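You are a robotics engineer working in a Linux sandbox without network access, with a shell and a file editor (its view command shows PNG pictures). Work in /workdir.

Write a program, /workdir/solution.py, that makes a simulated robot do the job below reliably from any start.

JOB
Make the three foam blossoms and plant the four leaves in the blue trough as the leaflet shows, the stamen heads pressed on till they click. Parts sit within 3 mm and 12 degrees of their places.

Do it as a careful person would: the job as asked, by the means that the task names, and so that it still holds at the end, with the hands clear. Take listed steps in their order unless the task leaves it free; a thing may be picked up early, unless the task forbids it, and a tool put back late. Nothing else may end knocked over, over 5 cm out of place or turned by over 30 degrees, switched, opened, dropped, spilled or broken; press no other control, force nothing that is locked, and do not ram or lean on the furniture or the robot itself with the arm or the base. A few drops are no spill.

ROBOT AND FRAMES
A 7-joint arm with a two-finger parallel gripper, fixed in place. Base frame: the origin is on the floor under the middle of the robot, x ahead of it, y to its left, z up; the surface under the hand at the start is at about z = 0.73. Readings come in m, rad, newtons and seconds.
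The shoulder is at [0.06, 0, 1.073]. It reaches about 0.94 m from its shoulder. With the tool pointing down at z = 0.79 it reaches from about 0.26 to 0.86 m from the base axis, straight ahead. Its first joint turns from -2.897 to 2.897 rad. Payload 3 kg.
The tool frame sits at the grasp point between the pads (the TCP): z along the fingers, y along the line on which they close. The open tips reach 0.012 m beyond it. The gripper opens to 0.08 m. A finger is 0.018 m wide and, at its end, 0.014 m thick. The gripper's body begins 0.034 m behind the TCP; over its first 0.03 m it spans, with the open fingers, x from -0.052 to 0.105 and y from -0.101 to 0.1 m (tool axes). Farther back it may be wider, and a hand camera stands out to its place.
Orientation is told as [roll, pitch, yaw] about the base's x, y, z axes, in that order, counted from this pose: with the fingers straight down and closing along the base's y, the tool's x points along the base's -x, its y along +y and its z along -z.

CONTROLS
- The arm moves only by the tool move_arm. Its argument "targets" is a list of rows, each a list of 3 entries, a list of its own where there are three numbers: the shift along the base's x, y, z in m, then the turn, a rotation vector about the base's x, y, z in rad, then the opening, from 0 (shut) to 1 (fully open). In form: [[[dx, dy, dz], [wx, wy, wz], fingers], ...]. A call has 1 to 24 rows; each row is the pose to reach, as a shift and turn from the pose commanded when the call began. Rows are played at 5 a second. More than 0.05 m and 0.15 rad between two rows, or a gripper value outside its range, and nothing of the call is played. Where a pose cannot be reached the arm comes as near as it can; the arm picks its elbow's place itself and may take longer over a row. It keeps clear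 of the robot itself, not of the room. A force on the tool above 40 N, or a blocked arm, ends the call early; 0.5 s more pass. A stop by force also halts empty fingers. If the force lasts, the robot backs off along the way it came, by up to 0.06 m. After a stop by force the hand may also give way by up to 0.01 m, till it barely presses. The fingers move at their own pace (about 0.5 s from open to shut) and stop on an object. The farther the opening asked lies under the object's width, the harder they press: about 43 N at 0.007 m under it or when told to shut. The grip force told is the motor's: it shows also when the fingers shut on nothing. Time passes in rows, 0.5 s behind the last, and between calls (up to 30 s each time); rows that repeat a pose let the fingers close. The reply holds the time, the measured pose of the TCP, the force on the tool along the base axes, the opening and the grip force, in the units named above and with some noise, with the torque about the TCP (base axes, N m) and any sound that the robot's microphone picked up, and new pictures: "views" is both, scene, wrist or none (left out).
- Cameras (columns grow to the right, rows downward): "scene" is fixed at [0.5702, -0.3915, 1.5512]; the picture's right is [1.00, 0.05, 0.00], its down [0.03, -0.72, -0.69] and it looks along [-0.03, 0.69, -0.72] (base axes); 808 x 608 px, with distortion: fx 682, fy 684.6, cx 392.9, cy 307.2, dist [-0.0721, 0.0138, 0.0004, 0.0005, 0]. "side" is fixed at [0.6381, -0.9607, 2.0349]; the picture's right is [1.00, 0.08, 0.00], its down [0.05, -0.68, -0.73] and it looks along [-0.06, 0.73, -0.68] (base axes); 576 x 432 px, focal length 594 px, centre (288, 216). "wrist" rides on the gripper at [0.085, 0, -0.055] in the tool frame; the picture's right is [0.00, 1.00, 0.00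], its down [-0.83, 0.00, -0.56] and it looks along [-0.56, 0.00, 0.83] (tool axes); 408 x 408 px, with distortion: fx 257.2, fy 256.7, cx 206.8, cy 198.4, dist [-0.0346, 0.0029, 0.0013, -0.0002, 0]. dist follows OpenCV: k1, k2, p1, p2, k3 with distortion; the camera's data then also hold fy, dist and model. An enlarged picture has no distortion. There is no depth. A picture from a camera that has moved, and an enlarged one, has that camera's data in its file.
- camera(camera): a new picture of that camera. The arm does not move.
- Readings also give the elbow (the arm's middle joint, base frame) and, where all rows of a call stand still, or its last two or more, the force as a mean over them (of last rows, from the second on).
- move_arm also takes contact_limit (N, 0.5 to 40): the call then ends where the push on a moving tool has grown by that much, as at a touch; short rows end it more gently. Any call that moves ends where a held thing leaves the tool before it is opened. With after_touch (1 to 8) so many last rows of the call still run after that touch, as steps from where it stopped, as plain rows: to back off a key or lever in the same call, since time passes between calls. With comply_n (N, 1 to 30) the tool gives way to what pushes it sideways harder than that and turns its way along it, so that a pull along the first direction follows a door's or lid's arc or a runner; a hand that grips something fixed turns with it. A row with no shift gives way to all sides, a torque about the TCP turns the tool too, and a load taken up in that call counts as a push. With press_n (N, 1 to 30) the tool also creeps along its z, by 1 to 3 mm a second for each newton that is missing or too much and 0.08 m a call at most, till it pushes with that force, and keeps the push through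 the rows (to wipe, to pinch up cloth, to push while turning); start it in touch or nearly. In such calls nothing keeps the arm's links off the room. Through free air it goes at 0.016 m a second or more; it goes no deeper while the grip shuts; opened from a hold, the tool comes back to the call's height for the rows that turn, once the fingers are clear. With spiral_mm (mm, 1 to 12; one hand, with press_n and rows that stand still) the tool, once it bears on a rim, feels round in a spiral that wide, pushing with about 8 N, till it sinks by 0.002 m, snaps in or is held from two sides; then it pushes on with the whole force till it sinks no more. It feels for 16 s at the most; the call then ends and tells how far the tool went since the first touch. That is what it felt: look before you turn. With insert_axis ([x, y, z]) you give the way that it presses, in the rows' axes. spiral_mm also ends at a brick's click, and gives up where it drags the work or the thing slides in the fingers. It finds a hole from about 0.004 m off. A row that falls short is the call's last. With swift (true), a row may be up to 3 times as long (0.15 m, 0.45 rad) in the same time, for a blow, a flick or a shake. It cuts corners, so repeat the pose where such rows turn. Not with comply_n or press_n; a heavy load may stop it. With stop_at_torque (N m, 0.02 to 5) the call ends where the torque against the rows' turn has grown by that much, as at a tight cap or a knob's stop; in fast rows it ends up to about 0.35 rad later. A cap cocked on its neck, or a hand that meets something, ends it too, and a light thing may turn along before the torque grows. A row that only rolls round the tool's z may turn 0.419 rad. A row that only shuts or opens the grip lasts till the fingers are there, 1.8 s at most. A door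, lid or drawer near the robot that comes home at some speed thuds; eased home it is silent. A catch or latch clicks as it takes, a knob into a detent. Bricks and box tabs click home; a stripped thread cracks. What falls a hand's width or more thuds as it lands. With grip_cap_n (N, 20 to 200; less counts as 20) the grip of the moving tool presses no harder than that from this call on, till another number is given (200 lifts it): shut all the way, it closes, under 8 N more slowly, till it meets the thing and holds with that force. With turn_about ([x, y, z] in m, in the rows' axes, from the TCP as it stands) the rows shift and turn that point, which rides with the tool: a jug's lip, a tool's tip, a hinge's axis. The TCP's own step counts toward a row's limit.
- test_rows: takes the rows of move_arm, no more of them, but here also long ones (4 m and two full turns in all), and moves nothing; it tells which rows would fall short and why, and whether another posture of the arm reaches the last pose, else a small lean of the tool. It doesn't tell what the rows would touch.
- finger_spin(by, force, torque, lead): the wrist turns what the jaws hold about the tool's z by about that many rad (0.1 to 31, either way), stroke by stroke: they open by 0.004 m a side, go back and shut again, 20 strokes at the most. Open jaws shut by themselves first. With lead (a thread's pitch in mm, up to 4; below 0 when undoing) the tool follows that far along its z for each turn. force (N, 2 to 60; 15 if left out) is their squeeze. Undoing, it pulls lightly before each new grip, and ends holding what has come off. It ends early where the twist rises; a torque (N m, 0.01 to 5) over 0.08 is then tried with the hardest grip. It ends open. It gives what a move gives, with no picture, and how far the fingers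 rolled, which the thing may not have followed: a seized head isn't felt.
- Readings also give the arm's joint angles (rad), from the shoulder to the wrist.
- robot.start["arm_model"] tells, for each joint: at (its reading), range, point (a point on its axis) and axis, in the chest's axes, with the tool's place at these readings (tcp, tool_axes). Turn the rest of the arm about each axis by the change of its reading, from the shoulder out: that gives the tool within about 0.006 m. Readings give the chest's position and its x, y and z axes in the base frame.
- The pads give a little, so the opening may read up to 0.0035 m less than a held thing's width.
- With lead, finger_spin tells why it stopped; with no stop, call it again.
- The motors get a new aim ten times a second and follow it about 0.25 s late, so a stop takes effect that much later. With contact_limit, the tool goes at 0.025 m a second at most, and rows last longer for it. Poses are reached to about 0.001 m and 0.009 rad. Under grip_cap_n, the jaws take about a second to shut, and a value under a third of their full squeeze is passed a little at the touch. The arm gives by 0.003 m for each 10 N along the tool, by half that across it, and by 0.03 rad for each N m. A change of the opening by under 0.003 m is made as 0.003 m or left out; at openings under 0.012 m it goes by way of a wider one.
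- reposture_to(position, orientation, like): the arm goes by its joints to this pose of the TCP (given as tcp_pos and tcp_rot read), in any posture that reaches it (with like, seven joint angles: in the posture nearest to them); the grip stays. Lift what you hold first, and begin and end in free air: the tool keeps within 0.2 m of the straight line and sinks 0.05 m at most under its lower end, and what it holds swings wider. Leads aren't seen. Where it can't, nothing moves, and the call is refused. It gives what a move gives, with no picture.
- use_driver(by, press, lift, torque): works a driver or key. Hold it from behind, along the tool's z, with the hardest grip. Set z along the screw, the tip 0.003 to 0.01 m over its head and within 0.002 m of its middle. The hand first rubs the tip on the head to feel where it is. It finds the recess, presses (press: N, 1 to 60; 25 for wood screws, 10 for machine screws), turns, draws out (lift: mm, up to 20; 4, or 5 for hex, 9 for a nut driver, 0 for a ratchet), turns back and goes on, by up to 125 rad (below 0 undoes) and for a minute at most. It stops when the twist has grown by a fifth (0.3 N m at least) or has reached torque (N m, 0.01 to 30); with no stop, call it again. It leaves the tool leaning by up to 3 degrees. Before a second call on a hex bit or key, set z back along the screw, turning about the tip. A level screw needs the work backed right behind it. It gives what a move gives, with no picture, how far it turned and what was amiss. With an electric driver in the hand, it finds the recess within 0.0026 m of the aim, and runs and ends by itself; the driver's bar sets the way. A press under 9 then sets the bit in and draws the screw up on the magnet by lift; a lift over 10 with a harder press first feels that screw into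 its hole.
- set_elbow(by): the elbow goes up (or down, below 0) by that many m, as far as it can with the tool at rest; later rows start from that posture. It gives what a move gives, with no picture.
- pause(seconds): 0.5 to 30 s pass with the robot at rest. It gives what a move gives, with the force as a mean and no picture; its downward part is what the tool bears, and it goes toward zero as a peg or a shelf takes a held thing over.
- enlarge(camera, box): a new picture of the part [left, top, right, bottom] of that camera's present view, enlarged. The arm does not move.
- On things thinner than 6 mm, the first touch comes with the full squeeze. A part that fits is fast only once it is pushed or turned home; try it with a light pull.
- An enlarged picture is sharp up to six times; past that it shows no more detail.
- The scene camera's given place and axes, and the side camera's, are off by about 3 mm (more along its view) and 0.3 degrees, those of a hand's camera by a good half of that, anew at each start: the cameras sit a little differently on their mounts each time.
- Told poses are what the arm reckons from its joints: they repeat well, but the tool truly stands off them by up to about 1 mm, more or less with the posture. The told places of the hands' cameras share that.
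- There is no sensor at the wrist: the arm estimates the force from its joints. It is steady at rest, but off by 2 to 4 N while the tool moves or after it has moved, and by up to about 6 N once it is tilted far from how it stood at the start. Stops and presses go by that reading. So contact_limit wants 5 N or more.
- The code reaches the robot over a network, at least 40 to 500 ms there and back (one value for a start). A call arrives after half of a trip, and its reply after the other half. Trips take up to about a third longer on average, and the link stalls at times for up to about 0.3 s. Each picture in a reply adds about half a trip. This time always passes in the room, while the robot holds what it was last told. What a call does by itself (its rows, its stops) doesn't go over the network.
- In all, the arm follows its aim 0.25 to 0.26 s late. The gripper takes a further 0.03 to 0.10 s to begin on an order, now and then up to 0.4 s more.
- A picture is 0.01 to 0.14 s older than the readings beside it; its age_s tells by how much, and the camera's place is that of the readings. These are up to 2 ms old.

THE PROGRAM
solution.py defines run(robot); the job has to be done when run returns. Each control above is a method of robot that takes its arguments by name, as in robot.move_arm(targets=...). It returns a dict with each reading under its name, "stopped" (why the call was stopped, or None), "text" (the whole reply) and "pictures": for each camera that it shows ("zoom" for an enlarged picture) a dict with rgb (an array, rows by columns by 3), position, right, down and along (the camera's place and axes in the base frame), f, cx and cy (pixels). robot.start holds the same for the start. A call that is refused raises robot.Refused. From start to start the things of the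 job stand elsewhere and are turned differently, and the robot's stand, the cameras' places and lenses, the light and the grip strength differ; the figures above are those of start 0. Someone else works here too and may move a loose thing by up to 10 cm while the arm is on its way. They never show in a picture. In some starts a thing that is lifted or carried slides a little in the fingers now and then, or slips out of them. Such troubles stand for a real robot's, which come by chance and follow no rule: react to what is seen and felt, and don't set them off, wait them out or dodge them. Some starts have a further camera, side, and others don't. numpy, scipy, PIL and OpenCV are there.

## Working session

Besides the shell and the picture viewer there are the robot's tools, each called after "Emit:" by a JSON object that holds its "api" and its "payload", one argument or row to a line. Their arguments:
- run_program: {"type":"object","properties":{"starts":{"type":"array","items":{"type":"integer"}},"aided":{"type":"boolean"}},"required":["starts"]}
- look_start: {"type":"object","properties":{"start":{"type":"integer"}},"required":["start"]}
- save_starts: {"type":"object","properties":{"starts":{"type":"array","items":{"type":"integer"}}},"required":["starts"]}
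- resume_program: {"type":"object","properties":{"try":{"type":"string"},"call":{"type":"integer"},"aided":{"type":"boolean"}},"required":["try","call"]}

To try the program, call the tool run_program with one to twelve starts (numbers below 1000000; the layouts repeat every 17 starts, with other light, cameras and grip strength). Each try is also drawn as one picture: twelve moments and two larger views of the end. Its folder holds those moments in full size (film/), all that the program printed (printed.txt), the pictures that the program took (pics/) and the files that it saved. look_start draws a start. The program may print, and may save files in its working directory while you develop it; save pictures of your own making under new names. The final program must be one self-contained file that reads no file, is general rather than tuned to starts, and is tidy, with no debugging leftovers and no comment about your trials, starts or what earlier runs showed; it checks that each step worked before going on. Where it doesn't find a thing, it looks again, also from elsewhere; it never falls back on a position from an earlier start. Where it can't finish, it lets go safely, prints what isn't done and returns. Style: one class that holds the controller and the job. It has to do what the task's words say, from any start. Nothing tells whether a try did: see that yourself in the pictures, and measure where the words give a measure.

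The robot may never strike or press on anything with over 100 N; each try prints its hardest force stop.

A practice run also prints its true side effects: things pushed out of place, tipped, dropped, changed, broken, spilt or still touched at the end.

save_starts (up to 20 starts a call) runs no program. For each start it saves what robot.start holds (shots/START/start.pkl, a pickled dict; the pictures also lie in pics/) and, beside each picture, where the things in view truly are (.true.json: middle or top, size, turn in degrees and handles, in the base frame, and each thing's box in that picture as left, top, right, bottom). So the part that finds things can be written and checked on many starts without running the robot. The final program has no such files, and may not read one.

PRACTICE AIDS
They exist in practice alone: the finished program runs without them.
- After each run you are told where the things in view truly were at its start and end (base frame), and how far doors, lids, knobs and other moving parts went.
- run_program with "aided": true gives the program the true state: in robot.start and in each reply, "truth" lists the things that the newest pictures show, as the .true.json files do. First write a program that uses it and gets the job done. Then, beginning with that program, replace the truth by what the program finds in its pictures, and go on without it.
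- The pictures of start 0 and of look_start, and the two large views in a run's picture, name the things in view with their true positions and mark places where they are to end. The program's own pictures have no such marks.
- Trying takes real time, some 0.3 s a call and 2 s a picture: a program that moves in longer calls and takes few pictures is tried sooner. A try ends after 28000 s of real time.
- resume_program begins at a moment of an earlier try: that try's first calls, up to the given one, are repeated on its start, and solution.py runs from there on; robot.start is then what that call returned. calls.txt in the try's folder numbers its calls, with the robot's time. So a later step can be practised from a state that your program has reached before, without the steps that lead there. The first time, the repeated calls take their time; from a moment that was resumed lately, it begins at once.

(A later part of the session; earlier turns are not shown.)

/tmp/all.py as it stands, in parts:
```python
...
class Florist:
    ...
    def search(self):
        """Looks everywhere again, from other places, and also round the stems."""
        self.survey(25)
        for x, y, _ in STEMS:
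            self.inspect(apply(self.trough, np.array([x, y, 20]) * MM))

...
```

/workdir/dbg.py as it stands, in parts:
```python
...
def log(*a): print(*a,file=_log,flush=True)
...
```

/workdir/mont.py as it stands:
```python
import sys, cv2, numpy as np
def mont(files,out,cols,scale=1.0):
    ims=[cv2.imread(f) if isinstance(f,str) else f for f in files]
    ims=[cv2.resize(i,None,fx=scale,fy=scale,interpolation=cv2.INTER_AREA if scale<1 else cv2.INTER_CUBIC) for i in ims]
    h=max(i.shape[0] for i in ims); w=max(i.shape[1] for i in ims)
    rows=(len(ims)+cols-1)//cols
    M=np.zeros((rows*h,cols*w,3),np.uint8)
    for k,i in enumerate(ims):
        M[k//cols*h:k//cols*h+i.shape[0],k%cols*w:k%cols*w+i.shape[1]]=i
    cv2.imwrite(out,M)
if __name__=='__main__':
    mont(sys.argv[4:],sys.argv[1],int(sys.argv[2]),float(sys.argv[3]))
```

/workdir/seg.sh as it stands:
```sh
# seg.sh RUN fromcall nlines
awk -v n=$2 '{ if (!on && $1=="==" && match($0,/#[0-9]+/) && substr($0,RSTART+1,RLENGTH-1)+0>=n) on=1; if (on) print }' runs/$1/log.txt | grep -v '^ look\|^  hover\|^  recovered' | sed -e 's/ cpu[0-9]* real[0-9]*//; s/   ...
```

View /workdir/v/a.png

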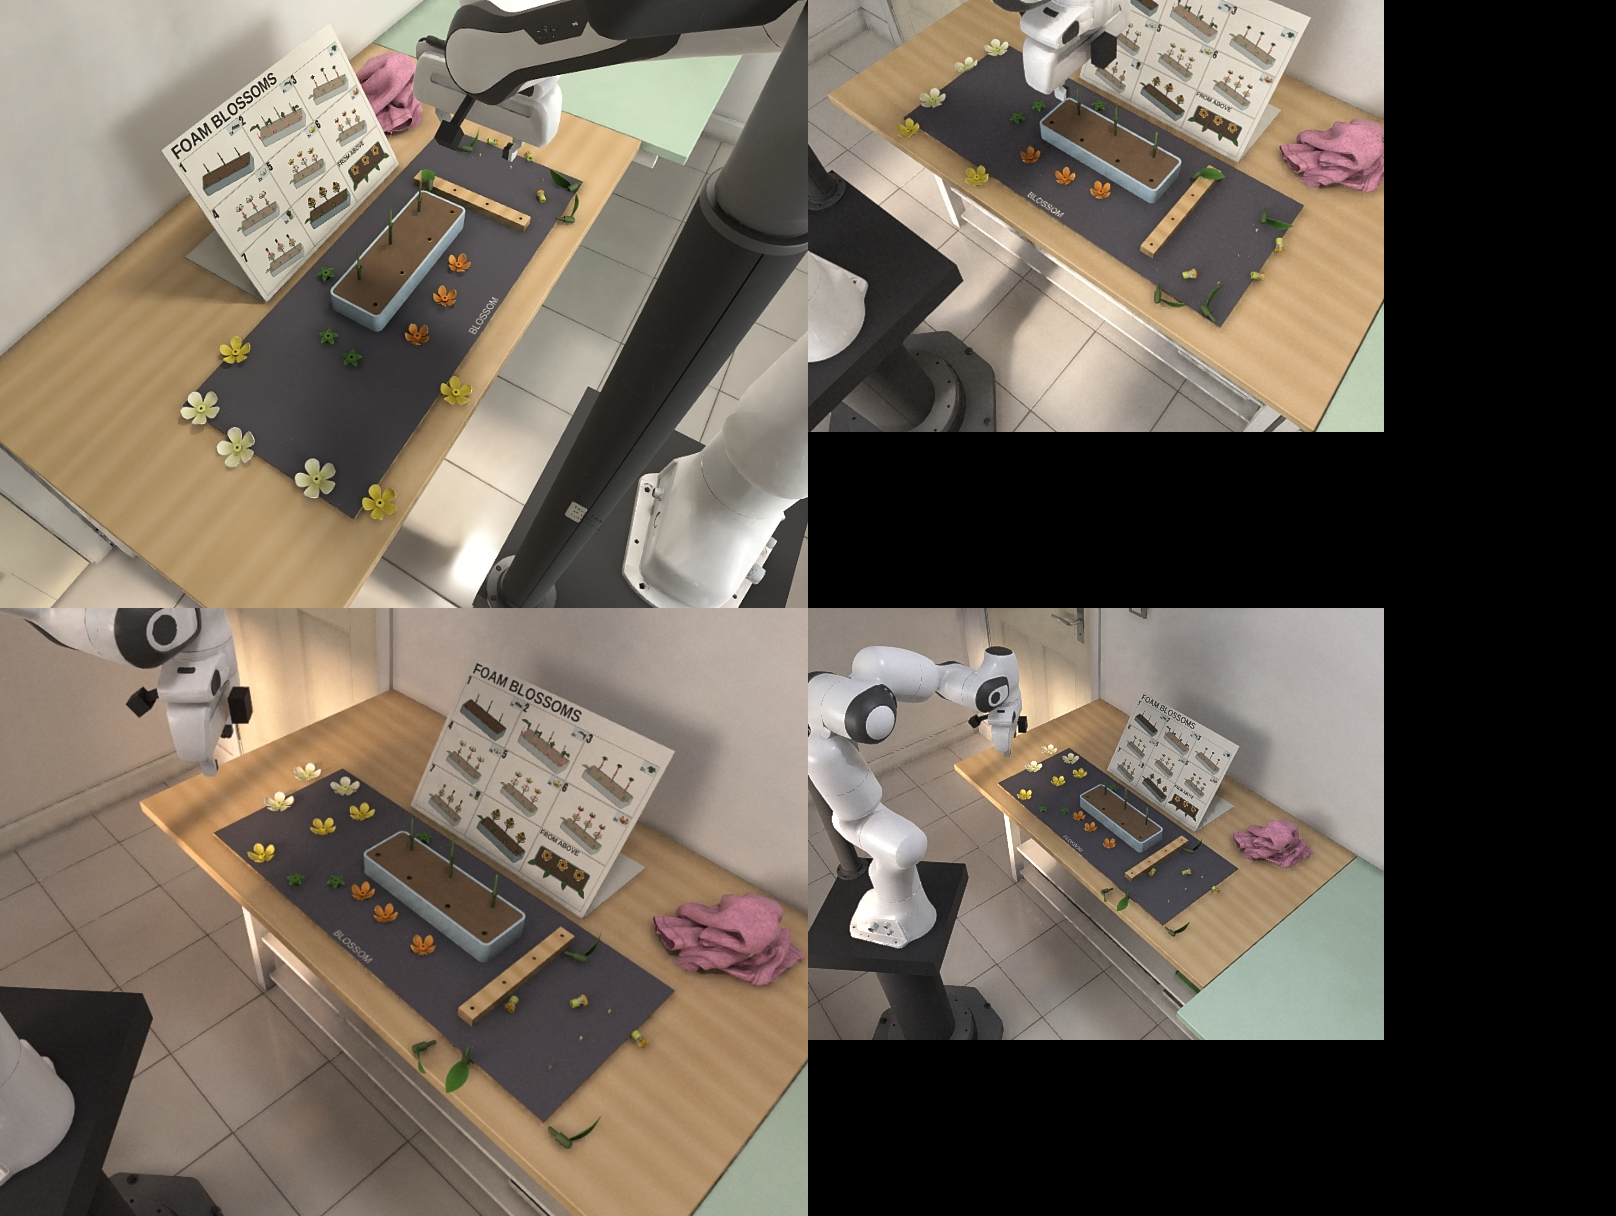

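```bash
cd /workdir && R=runs/039_start42; sed -n 616,645p $R/calls.txt | tr '\n' ';'; ls $R/pics | grep png | sort -n | tail -2; ls $R/pics | grep -E '^(59|6[0-9])[0-9]_zoom.png' | tr '\n' ' '; python mont.py v/a.png 3 1 $R/d081.jpg $R/d082.jpg $R/d083.jpg $R/d084.jpg $R/d085.jpg $R/d086.jpg
```

```text
616 822.8 s move_arm;617 824.4 s move_arm;618 825.7 s move_arm;619 827.3 s move_arm;620 828.9 s move_arm;621 830.3 s move_arm;622 830.4 s enlarge;623 833.3 s reposture_to;624 835.0 s reposture_to;625 837.2 s reposture_to;626 839.1 s reposture_to;627 840.1 s move_arm;628 840.2 s enlarge;629 842.2 s enlarge;630 843.4 s move_arm;631 844.4 s move_arm;632 845.4 s move_arm;633 846.5 s move_arm;634 848.1 s move_arm;635 848.2 s enlarge;636 852.0 s move_arm;637 853.7 s move_arm;638 855.5 s move_arm;639 855.6 s enlarge;640 855.7 s enlarge;641 858.1 s reposture_to;642 859.6 s reposture_to;643 861.0 s reposture_to;644 861.8 s move_arm;645 861.9 s enlarge;2272_zoom.png
2275_zoom.png
595_zoom.png 601_zoom.png 602_zoom.png 606_zoom.png 610_zoom.png 611_zoom.png 617_zoom.png 627_zoom.png 633_zoom.png 634_zoom.png 640_zoom.png 644_zoom.png 645_zoom.png 650_zoom.png 656_zoom.png 663_zoom.png 673_zoom.png 679_zoom.png 680_zoom.png 686_zoom.png 690_zoom.png 691_zoom.png 697_zoom.png 698_zoom.png 
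```

View /workdir/v/a.png

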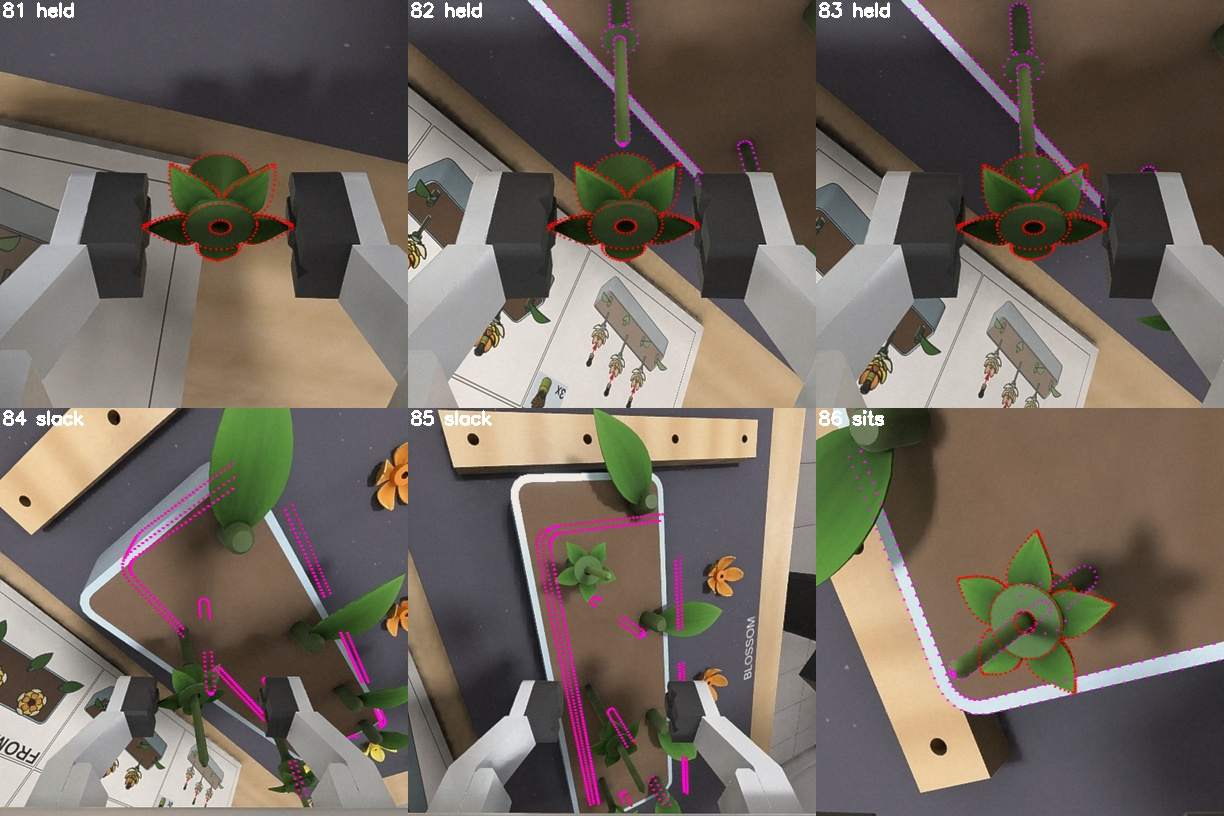

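```bash
cd /workdir && cat > chk36.py <<'E'
import re,glob,sys
kind=sys.argv[1]
for f in sorted(glob.glob('runs/03[79]_start*/log.txt')):
    cur='';seq=[];out=[]
    for l in open(f):
        if l.startswith('=='):
            if seq: out.append(' '.join(seq))
            cur=l[3:];seq=[]
        if not cur.startswith(kind): continue
        m=re.search(r'ln(\d+) w([\d.]+) g([\d.]+)',l)
        if 'held thing left' in l: seq.append('L')
        if l.startswith('  held') and len([s for s in seq if '/' in s])==0: seq.append('%s/%s'%(m[2],m[3]))
        if l.startswith('  lower') or '!!' in l and m: seq.append(('>' if 'lower' in l else '!!')+'%s/%s l%s'%(m[2],m[3],m[1]))
    print(f[5:16],' | '.join(out[:7]))
E
python chk36.py calyx
```

```text
037_start20 L L !!29.5/0.0 l0 | L 29.3/3.0 >29.3/2.3 l9 | L 30.2/2.0 >30.0/2.1 l1 | L 29.5/2.3 >29.5/2.5 l1
037_start21 L 29.7/2.6 >29.5/2.7 l1 | L 29.7/2.6 >29.7/2.5 l10 | 30.0/2.0 >30.0/2.3 l9
037_start22 L 29.4/2.2 >29.4/2.8 l10 | 30.0/2.1 >29.9/1.9 l10 | L 29.7/1.9 >29.6/2.3 l7
037_start23 30.1/1.7 >31.3/5.1 l3 | 30.1/2.0 >30.1/1.7 l1 | 29.9/1.5 >29.9/1.7 l6 | 30.4/1.7 >30.4/1.8 l10
037_start24 L 29.4/2.3 >29.4/2.3 l10 | 29.8/2.1 >29.8/1.8 l27 | L 29.4/2.7 >29.4/3.0 l1 >29.4/2.7 l8
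037_start26 28.8/3.3 >28.8/3.1 l1 | 30.4/1.8 >30.4/1.8 l2 | 30.0/1.4 >30.0/1.7 l10
037_start27 !!29.4/0.1 l9 | 29.8/2.5 >29.8/2.3 l9 | L 29.1/2.5 >29.1/2.9 l3 | L 29.1/2.8 >29.1/2.9 l2
037_start28 
037_start31 L 28.3/3.8 >28.3/3.8 l8 | L 29.9/1.7 >29.9/2.4 l10 | L 29.2/3.0 >29.2/3.4 l10
037_start32 30.0/2.5 L >30.0/1.9 l2 | 28.9/3.1 >28.9/3.0 l0 | L 29.3/2.8 >28.9/2.7 l9
039_start28 !!44.5/0.0 l9 | 30.2/2.1 >30.0/2.2 l3 | L 30.0/1.8 >30.0/2.4 l1 | L 30.0/2.0 >30.0/1.9 l3
039_start32 !!44.5/0.0 l0 | L 29.3/3.1 >29.3/2.3 l10 | L 29.3/2.6 >29.3/2.6 l9 | L 29.3/3.5 >29.3/2.9 l0
039_start36 30.2/1.9 >30.2/1.6 l10 | L 28.8/2.9 L !!27.4/0.0 l1 | 29.8/1.9 >29.8/2.4 l0
039_start42 L 30.1/1.5 >30.1/1.8 l10 | L 30.1/2.3 >30.1/1.9 l9 | L 28.8/3.2 >31.0/7.6 l3 | L 30.1/1.0 >30.1/1.6 l1
039_start46 30.1/1.5 >30.1/1.5 l1 | 30.2/1.8 >30.1/2.1 l3 | 30.1/2.2 >30.1/2.0 l1
039_start47 L 28.7/3.1 >28.7/2.5 l8 | L 29.0/2.4 >29.0/3.3 l1 | L 29.0/2.6 >29.0/2.8 l2
039_start50 !!44.6/0.1 l0 | 30.0/2.0 L >29.7/2.1 l9 | 30.4/2.2 L >29.7/2.9 l9 | 30.4/2.0 >30.4/1.7 l9
039_start51 L 29.3/2.1 >29.0/3.1 l1 | L 29.3/2.8 >29.3/2.3 l10 | L 29.7/2.3 >29.7/2.4 l2
039_start52 L 29.4/2.2 >29.4/2.6 l3 | L 29.4/2.4 >29.4/2.6 l0 | !!44.4/0.0 l9 | L 29.7/2.8 >29.7/2.3 l2
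039_start53 29.9/2.2 L >29.9/2.1 l11 | 28.4/3.3 >28.4/2.9 l2 | 29.9/2.1 >29.9/2.3 l0
```

```bash
cd /workdir && R=runs/039_start42; python mont.py v/a.png 3 1.3 $R/pics/686_zoom.png $R/pics/690_zoom.png $R/pics/691_zoom.png; grep -n -m1 -A14 '== calyx of blossom 1' runs/037_start23/log.txt | cut -c1-200
```

```text
202:== calyx of blossom 1 cpu197 real1547 #816 t1250 tcp[-112.9  -53.3   56.8] ln29 w21.4 g0.1 F[ 0.6 -2.1 -0.8]
203- look2 2.8s [ 20.  97. -33.] calyx[20 96] ['d118', 'd119']
204- plan 0.3s xyz[ 18.6  96.1 -41.5] yaw0.3 tilt0.5 -> home xyz[-95.   22.   31.5] yaw72.0 tilt0.0 c0.8 G [ 0.3 -1.  16.7] th0 ln0 w33
205-  held moved2.3 [-0.9  0.3 15.3] xyz[17.4 97.5  5.2] yaw-0.0 tilt2.9 fit0.81 n35 sq0.01 d120 #846 t1301 tcp[17.8 96.7 20.6] ln0 w30.1 g1.7 F[-1.2 -1.9  0.7]
206-  held moved0.7 [-0.9  0.  15.4] xyz[-94.7  22.4  79.3] yaw70.8 tilt1.3 fit0.81 n35 sq0.01 d121 #852 t1312 tcp[-94.3  21.6  94.7] ln3 w30.1 g1.8 F[-1.6  0.   1.2]
207-  slack [-0.3 -0.4 -0. ] fit0.99
208-  hover home xyz[-95.3  21.6  31.5] yaw72.0 tilt0.0
209-  held moved2.9 [-1.9  0.1 14.5] xyz[-95.9  21.5  66.4] yaw72.6 tilt7.2 fit0.82 n35 sq0.01 d122 #858 t1320 tcp[-94.6  21.3  80.9] ln2 w30.1 g2.2 F[-1.5  0.1  0.4]
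210-    stop 859 stopped in row 4: the force on the tool changed by as much as was asked; the commanded pos
211-  lower True #859 t1323 tcp[-94.9  22.   72. ] ln3 w31.3 g5.1 F[-1.6 -0.8  0.3]
212-  slack [-0.2 -0.4 -0.3] fit0.94
213-  slack [-0.4 -0.  -0.2] fit0.98
214-  !! sits badly d0.9 a0.7/11.6 xyz[-95.7  22.   29.5] yaw11.6 tilt0.7 fit0.96 n6 sq0.00 d123
215-== calyx of blossom 1 cpu208 real1632 #869 t1334 tcp[-137.5   23.8   78.5] ln41 w44.4 g0.1 F[-0.7 -0.6 -0.2]
216- look2 6.2s [-94.  22.  35.] medium[-227  -65] medium[-267   20] calyx[-156   85] calyx[-185    2] calyx[-94  22] ['d124', 'd125']
```

View /workdir/v/a.png

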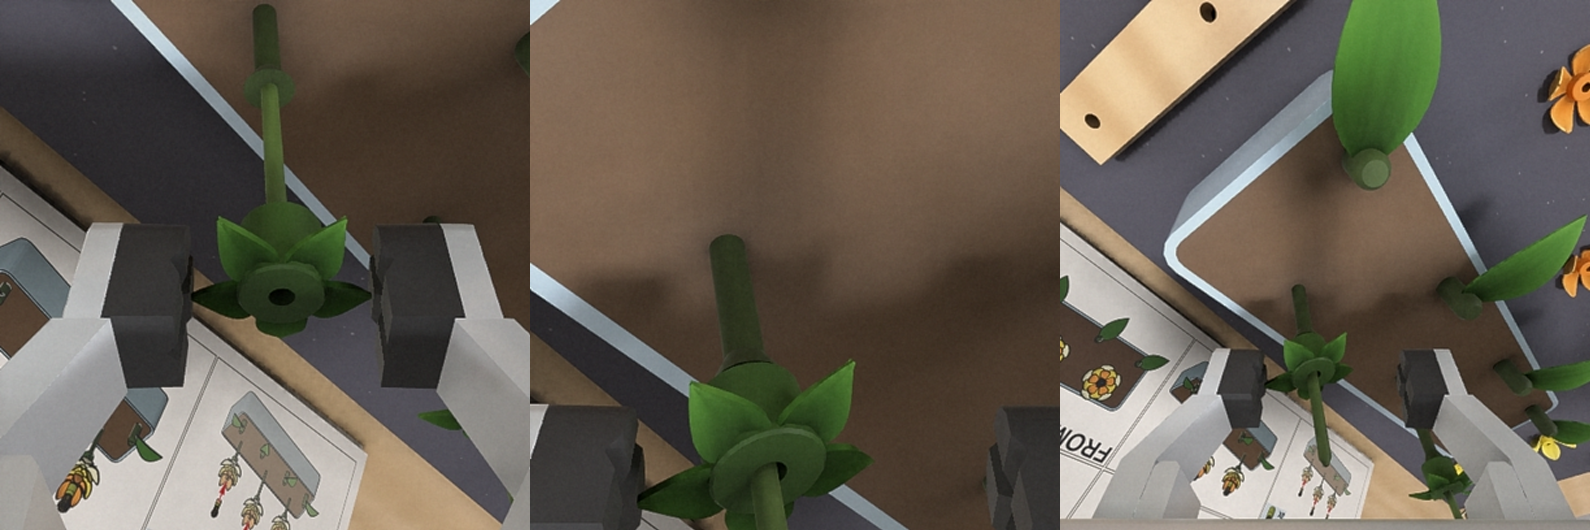

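```bash
cd /workdir; sh seg.sh 039_start47 1412 34; grep -A12 -m1 '== stamen head' runs/039_start47/log.txt | grep look | cut -c1-200
```

```text
== stamen head of blossom 1 #1412 ln17 w50.2 g0.1 F[2. 0.9 0.8]
 plan 0.6s xyz[251.1 -10.6 -33.5] yaw-51.6 tilt83.1 -> home xyz[-96.3 36.8 64.1] yaw157.3 tilt0.0 c4.2 G [6.2 3.6 17.8] th90 ln7 w17
 held moved9.7 [-17. -1.8 12.1] xyz[250.5 -12.4 6.7] yaw-25.6 tilt61.6 fit0.60 n35 d206 #1439 ln7 w15.8 g17.7 F[1.8 -1.4 -0.6]
 held moved8.0 [-15.8 3.2 13.8] xyz[-93.1 32.8 80.7] yaw155.8 tilt12.5 fit0.63 n35 d207 #1445 ln69 w15.8 g17.9 F[2.6 -0.9 0. ]
 held moved9.8 [-21.1 1.2 9.9] xyz[-101.1 39.4 76.4] yaw139.7 tilt14.0 fit0.60 n35 d208 #1450 ln66 w15.8 g18.0 F[3.3 -1.8 0.4]
 held moved6.9 [-21.7 2.5 6. ] xyz[-98.7 34.9 78.9] yaw154.0 tilt12.8 fit0.64 n35 d209 #1455 ln78 w15.8 g17.2 F[2.3 -1.8 0.4]
 held moved11.6 [-18.7 0.8 11.5] xyz[266.9 -133. -25.7] yaw57.9 tilt61.3 fit0.65 n35 d210 #1461 ln8 w15.8 g17.4 F[1.1 -1.5 -0.9]
 held moved11.3 [-14.9 -0.2 17.1] xyz[-89.6 38.5 81.5] yaw156.3 tilt21.7 fit0.58 n35 d211 #1467 ln67 w15.8 g17.7 F[2.9 -2. 0.8]
 held moved3.3 [-14.9 1.9 17. ] xyz[-95.7 34.5 79.2] yaw155.3 tilt5.3 fit0.60 n35 d212 #1472 ln46 w15.8 g17.7 F[2.2 -0.8 2.2]
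 slack [0.2 -0.3 0.1] fit0.97
 lower True #1476 ln46 w15.8 g18.0 F[1.3 0. 0.3]
 slack [0.3 -0.3 -0.1] fit0.96
 slack [0. -0.1 0. ] fit1.00
 !! sits badly d1.6 a0.3/0.3 xyz[-95.8 36.5 64. ] yaw157.0 tilt0.3 fit0.40 n2 d213
== stamen head of blossom 1 #1489 ln17 w25.1 g0.1 F[1.7 -0.7 0.2]
 plan 0.5s xyz[271. -5.2 -33.9] yaw107.6 tilt84.1 -> home xyz[-96.3 36.8 64.1] yaw37.3 tilt0.0 c3.9 G [-5.5 4.6 17.8] th90 ln6 w17
 held moved2.8 [-19.9 -0. 7.9] xyz[268.5 -6. 10.7] yaw107.0 tilt83.9 fit0.67 n35 d223 #1537 ln6 w16.5 g19.7 F[2.6 -0.9 -1.1]
 held moved24.6 [-13.5 -0.2 21.5] xyz[-82.2 36.4 86.6] yaw47.3 tilt45.4 fit0.58 n35 d224 #1543 ln90 w16.5 g19.6 F[1.4 -2. 6.1]
 held moved2.6 [-12.3 -0.9 22.9] xyz[-93.8 36. 79.8] yaw16.9 tilt3.2 fit0.63 n35 d225 #1548 ln45 w16.5 g19.6 F[1.3 -2.1 0.1]
 held moved1.8 [-13. -1.1 22. ] xyz[-98.4 37.2 79.1] yaw15.5 tilt2.0 fit0.64 n35 d226 #1551 ln42 w16.5 g20.2 F[2.5 -2.1 0.9]
 slack [0.1 -0.3 0.1] fit0.93
 lower True #1558 ln44 w16.2 g17.9 F[5.6 -2.9 5.5]
 slack [-0.1 -0.3 0.2] fit0.97
 slack [0.1 -0.3 -0.3] fit1.00
 !! sits badly d4.1 a0.2/0.4 xyz[-95.2 36.8 66.5] yaw17.7 tilt0.2 fit0.39 n2 d227
== stamen head of blossom 1 #1573 ln17 w25.1 g0.2 F[1.6 -0.6 0.1]
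 plan 0.5s xyz[418.2 -123.7 -40.4] yaw47.8 tilt81.4 -> home xyz[-96.3 36.8 64.1] yaw-62.7 tilt0.0 c3.3 G [6.2 -7.4 20.8] th40 ln42 w17
 held moved1.6 [6.4 -0.6 21.7] xyz[419. -123.8 5.4] yaw51.2 tilt84.2 fit0.71 n5 d242 #1654 ln42 w16.5 g18.2 F[2.2 -1.9 0.7]
 held moved0.5 [6.5 -0.7 21.9] xyz[-96.1 37.3 79.6] yaw-102.4 tilt1.3 fit0.74 n32 d243 #1662 ln43 w16.5 g18.1 F[2.5 -0.5 -0.1]
 slack [0.4 -0.2 -0.1] fit0.98
 stop 1668  5: touch
 held moved1.2 [7.3 -0.4 21.8] xyz[-96.1 36.3 78.2] yaw-102.9 tilt1.3 fit0.71 n8 d244 #1670 ln44 w15.8 g21.0 F[3.3 -0.8 -0.8]
 lower False #1670 ln44 w15.8 g21.0 F[3.3 -0.8 -0.8]
 held moved0.3 [7.3 -0.2 21.9] xyz[-96.1 37.1 79.7] yaw-102.1 tilt0.5 fit0.74 n1 d245 #1673 ln45 w15.8 g20.8 F[3.1 -0.3 -0.2]
 look2 2.9s [240. -15. -29.] head[282   0] head[240 -16] ['d204', 'd205']
```

```bash
cd /workdir; ls; wc -l src/*
```

```text
__pycache__
b.sh
base.py
cal38.pkl
chk1.py
chk10.py
chk11.py
chk12.py
chk13.py
chk14.py
chk15.py
chk16.py
chk17.py
chk18.py
chk19.py
chk2.py
chk20.py
chk21.py
chk22.py
chk23.py
chk24.py
chk25.py
chk26.py
chk27.py
chk28.py
chk29.py
chk3.py
chk30.py
chk31.py
chk32.py
chk33.py
chk34.py
chk35.py
chk36.py
chk4.py
chk5.py
chk6.py
chk7.py
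chk8.py
chk9.py
dbg.py
dev.py
ed1.py
ed2.py
ed3.py
ed4.py
ed5.py
ed6.py
ed7.py
ed8.py
ev.sh
fit2.py
fit3.py
fit4.py
fit5.py
fit6.py
fit_trough.py
hand1.py
hd1.py
hd2.py
last.sh
layouts.pkl
lg.sh
mem.py
mk.py
mont.py
off.py
off2.py
off3.py
off4.py
off5.py
pics
q1.py
runs
seg.sh
shapes.pkl
shapes2.pkl
shots
solution.py
src
src_032
src_033
src_037
src_038
st.py
start0
sub.py
t1.py
t2.py
tl.py
trough0.pkl
trough1.pkl
troughs.pkl
tw.py
v
vw1.py
which
xbase.py
   142 src/a_geom.py
    68 src/b_kit.py
   114 src/c_view.py
    63 src/d_fit.py
    90 src/e_find.py
    69 src/f_arm.py
   138 src/g_room.py
    62 src/h_parts.py
   226 src/i_search.py
   300 src/j_grasp.py
   306 src/p_ctrl.py
    94 src/q_job.py
   303 src/r_hand.py
     4 src/z_run.py
  1979 total
```

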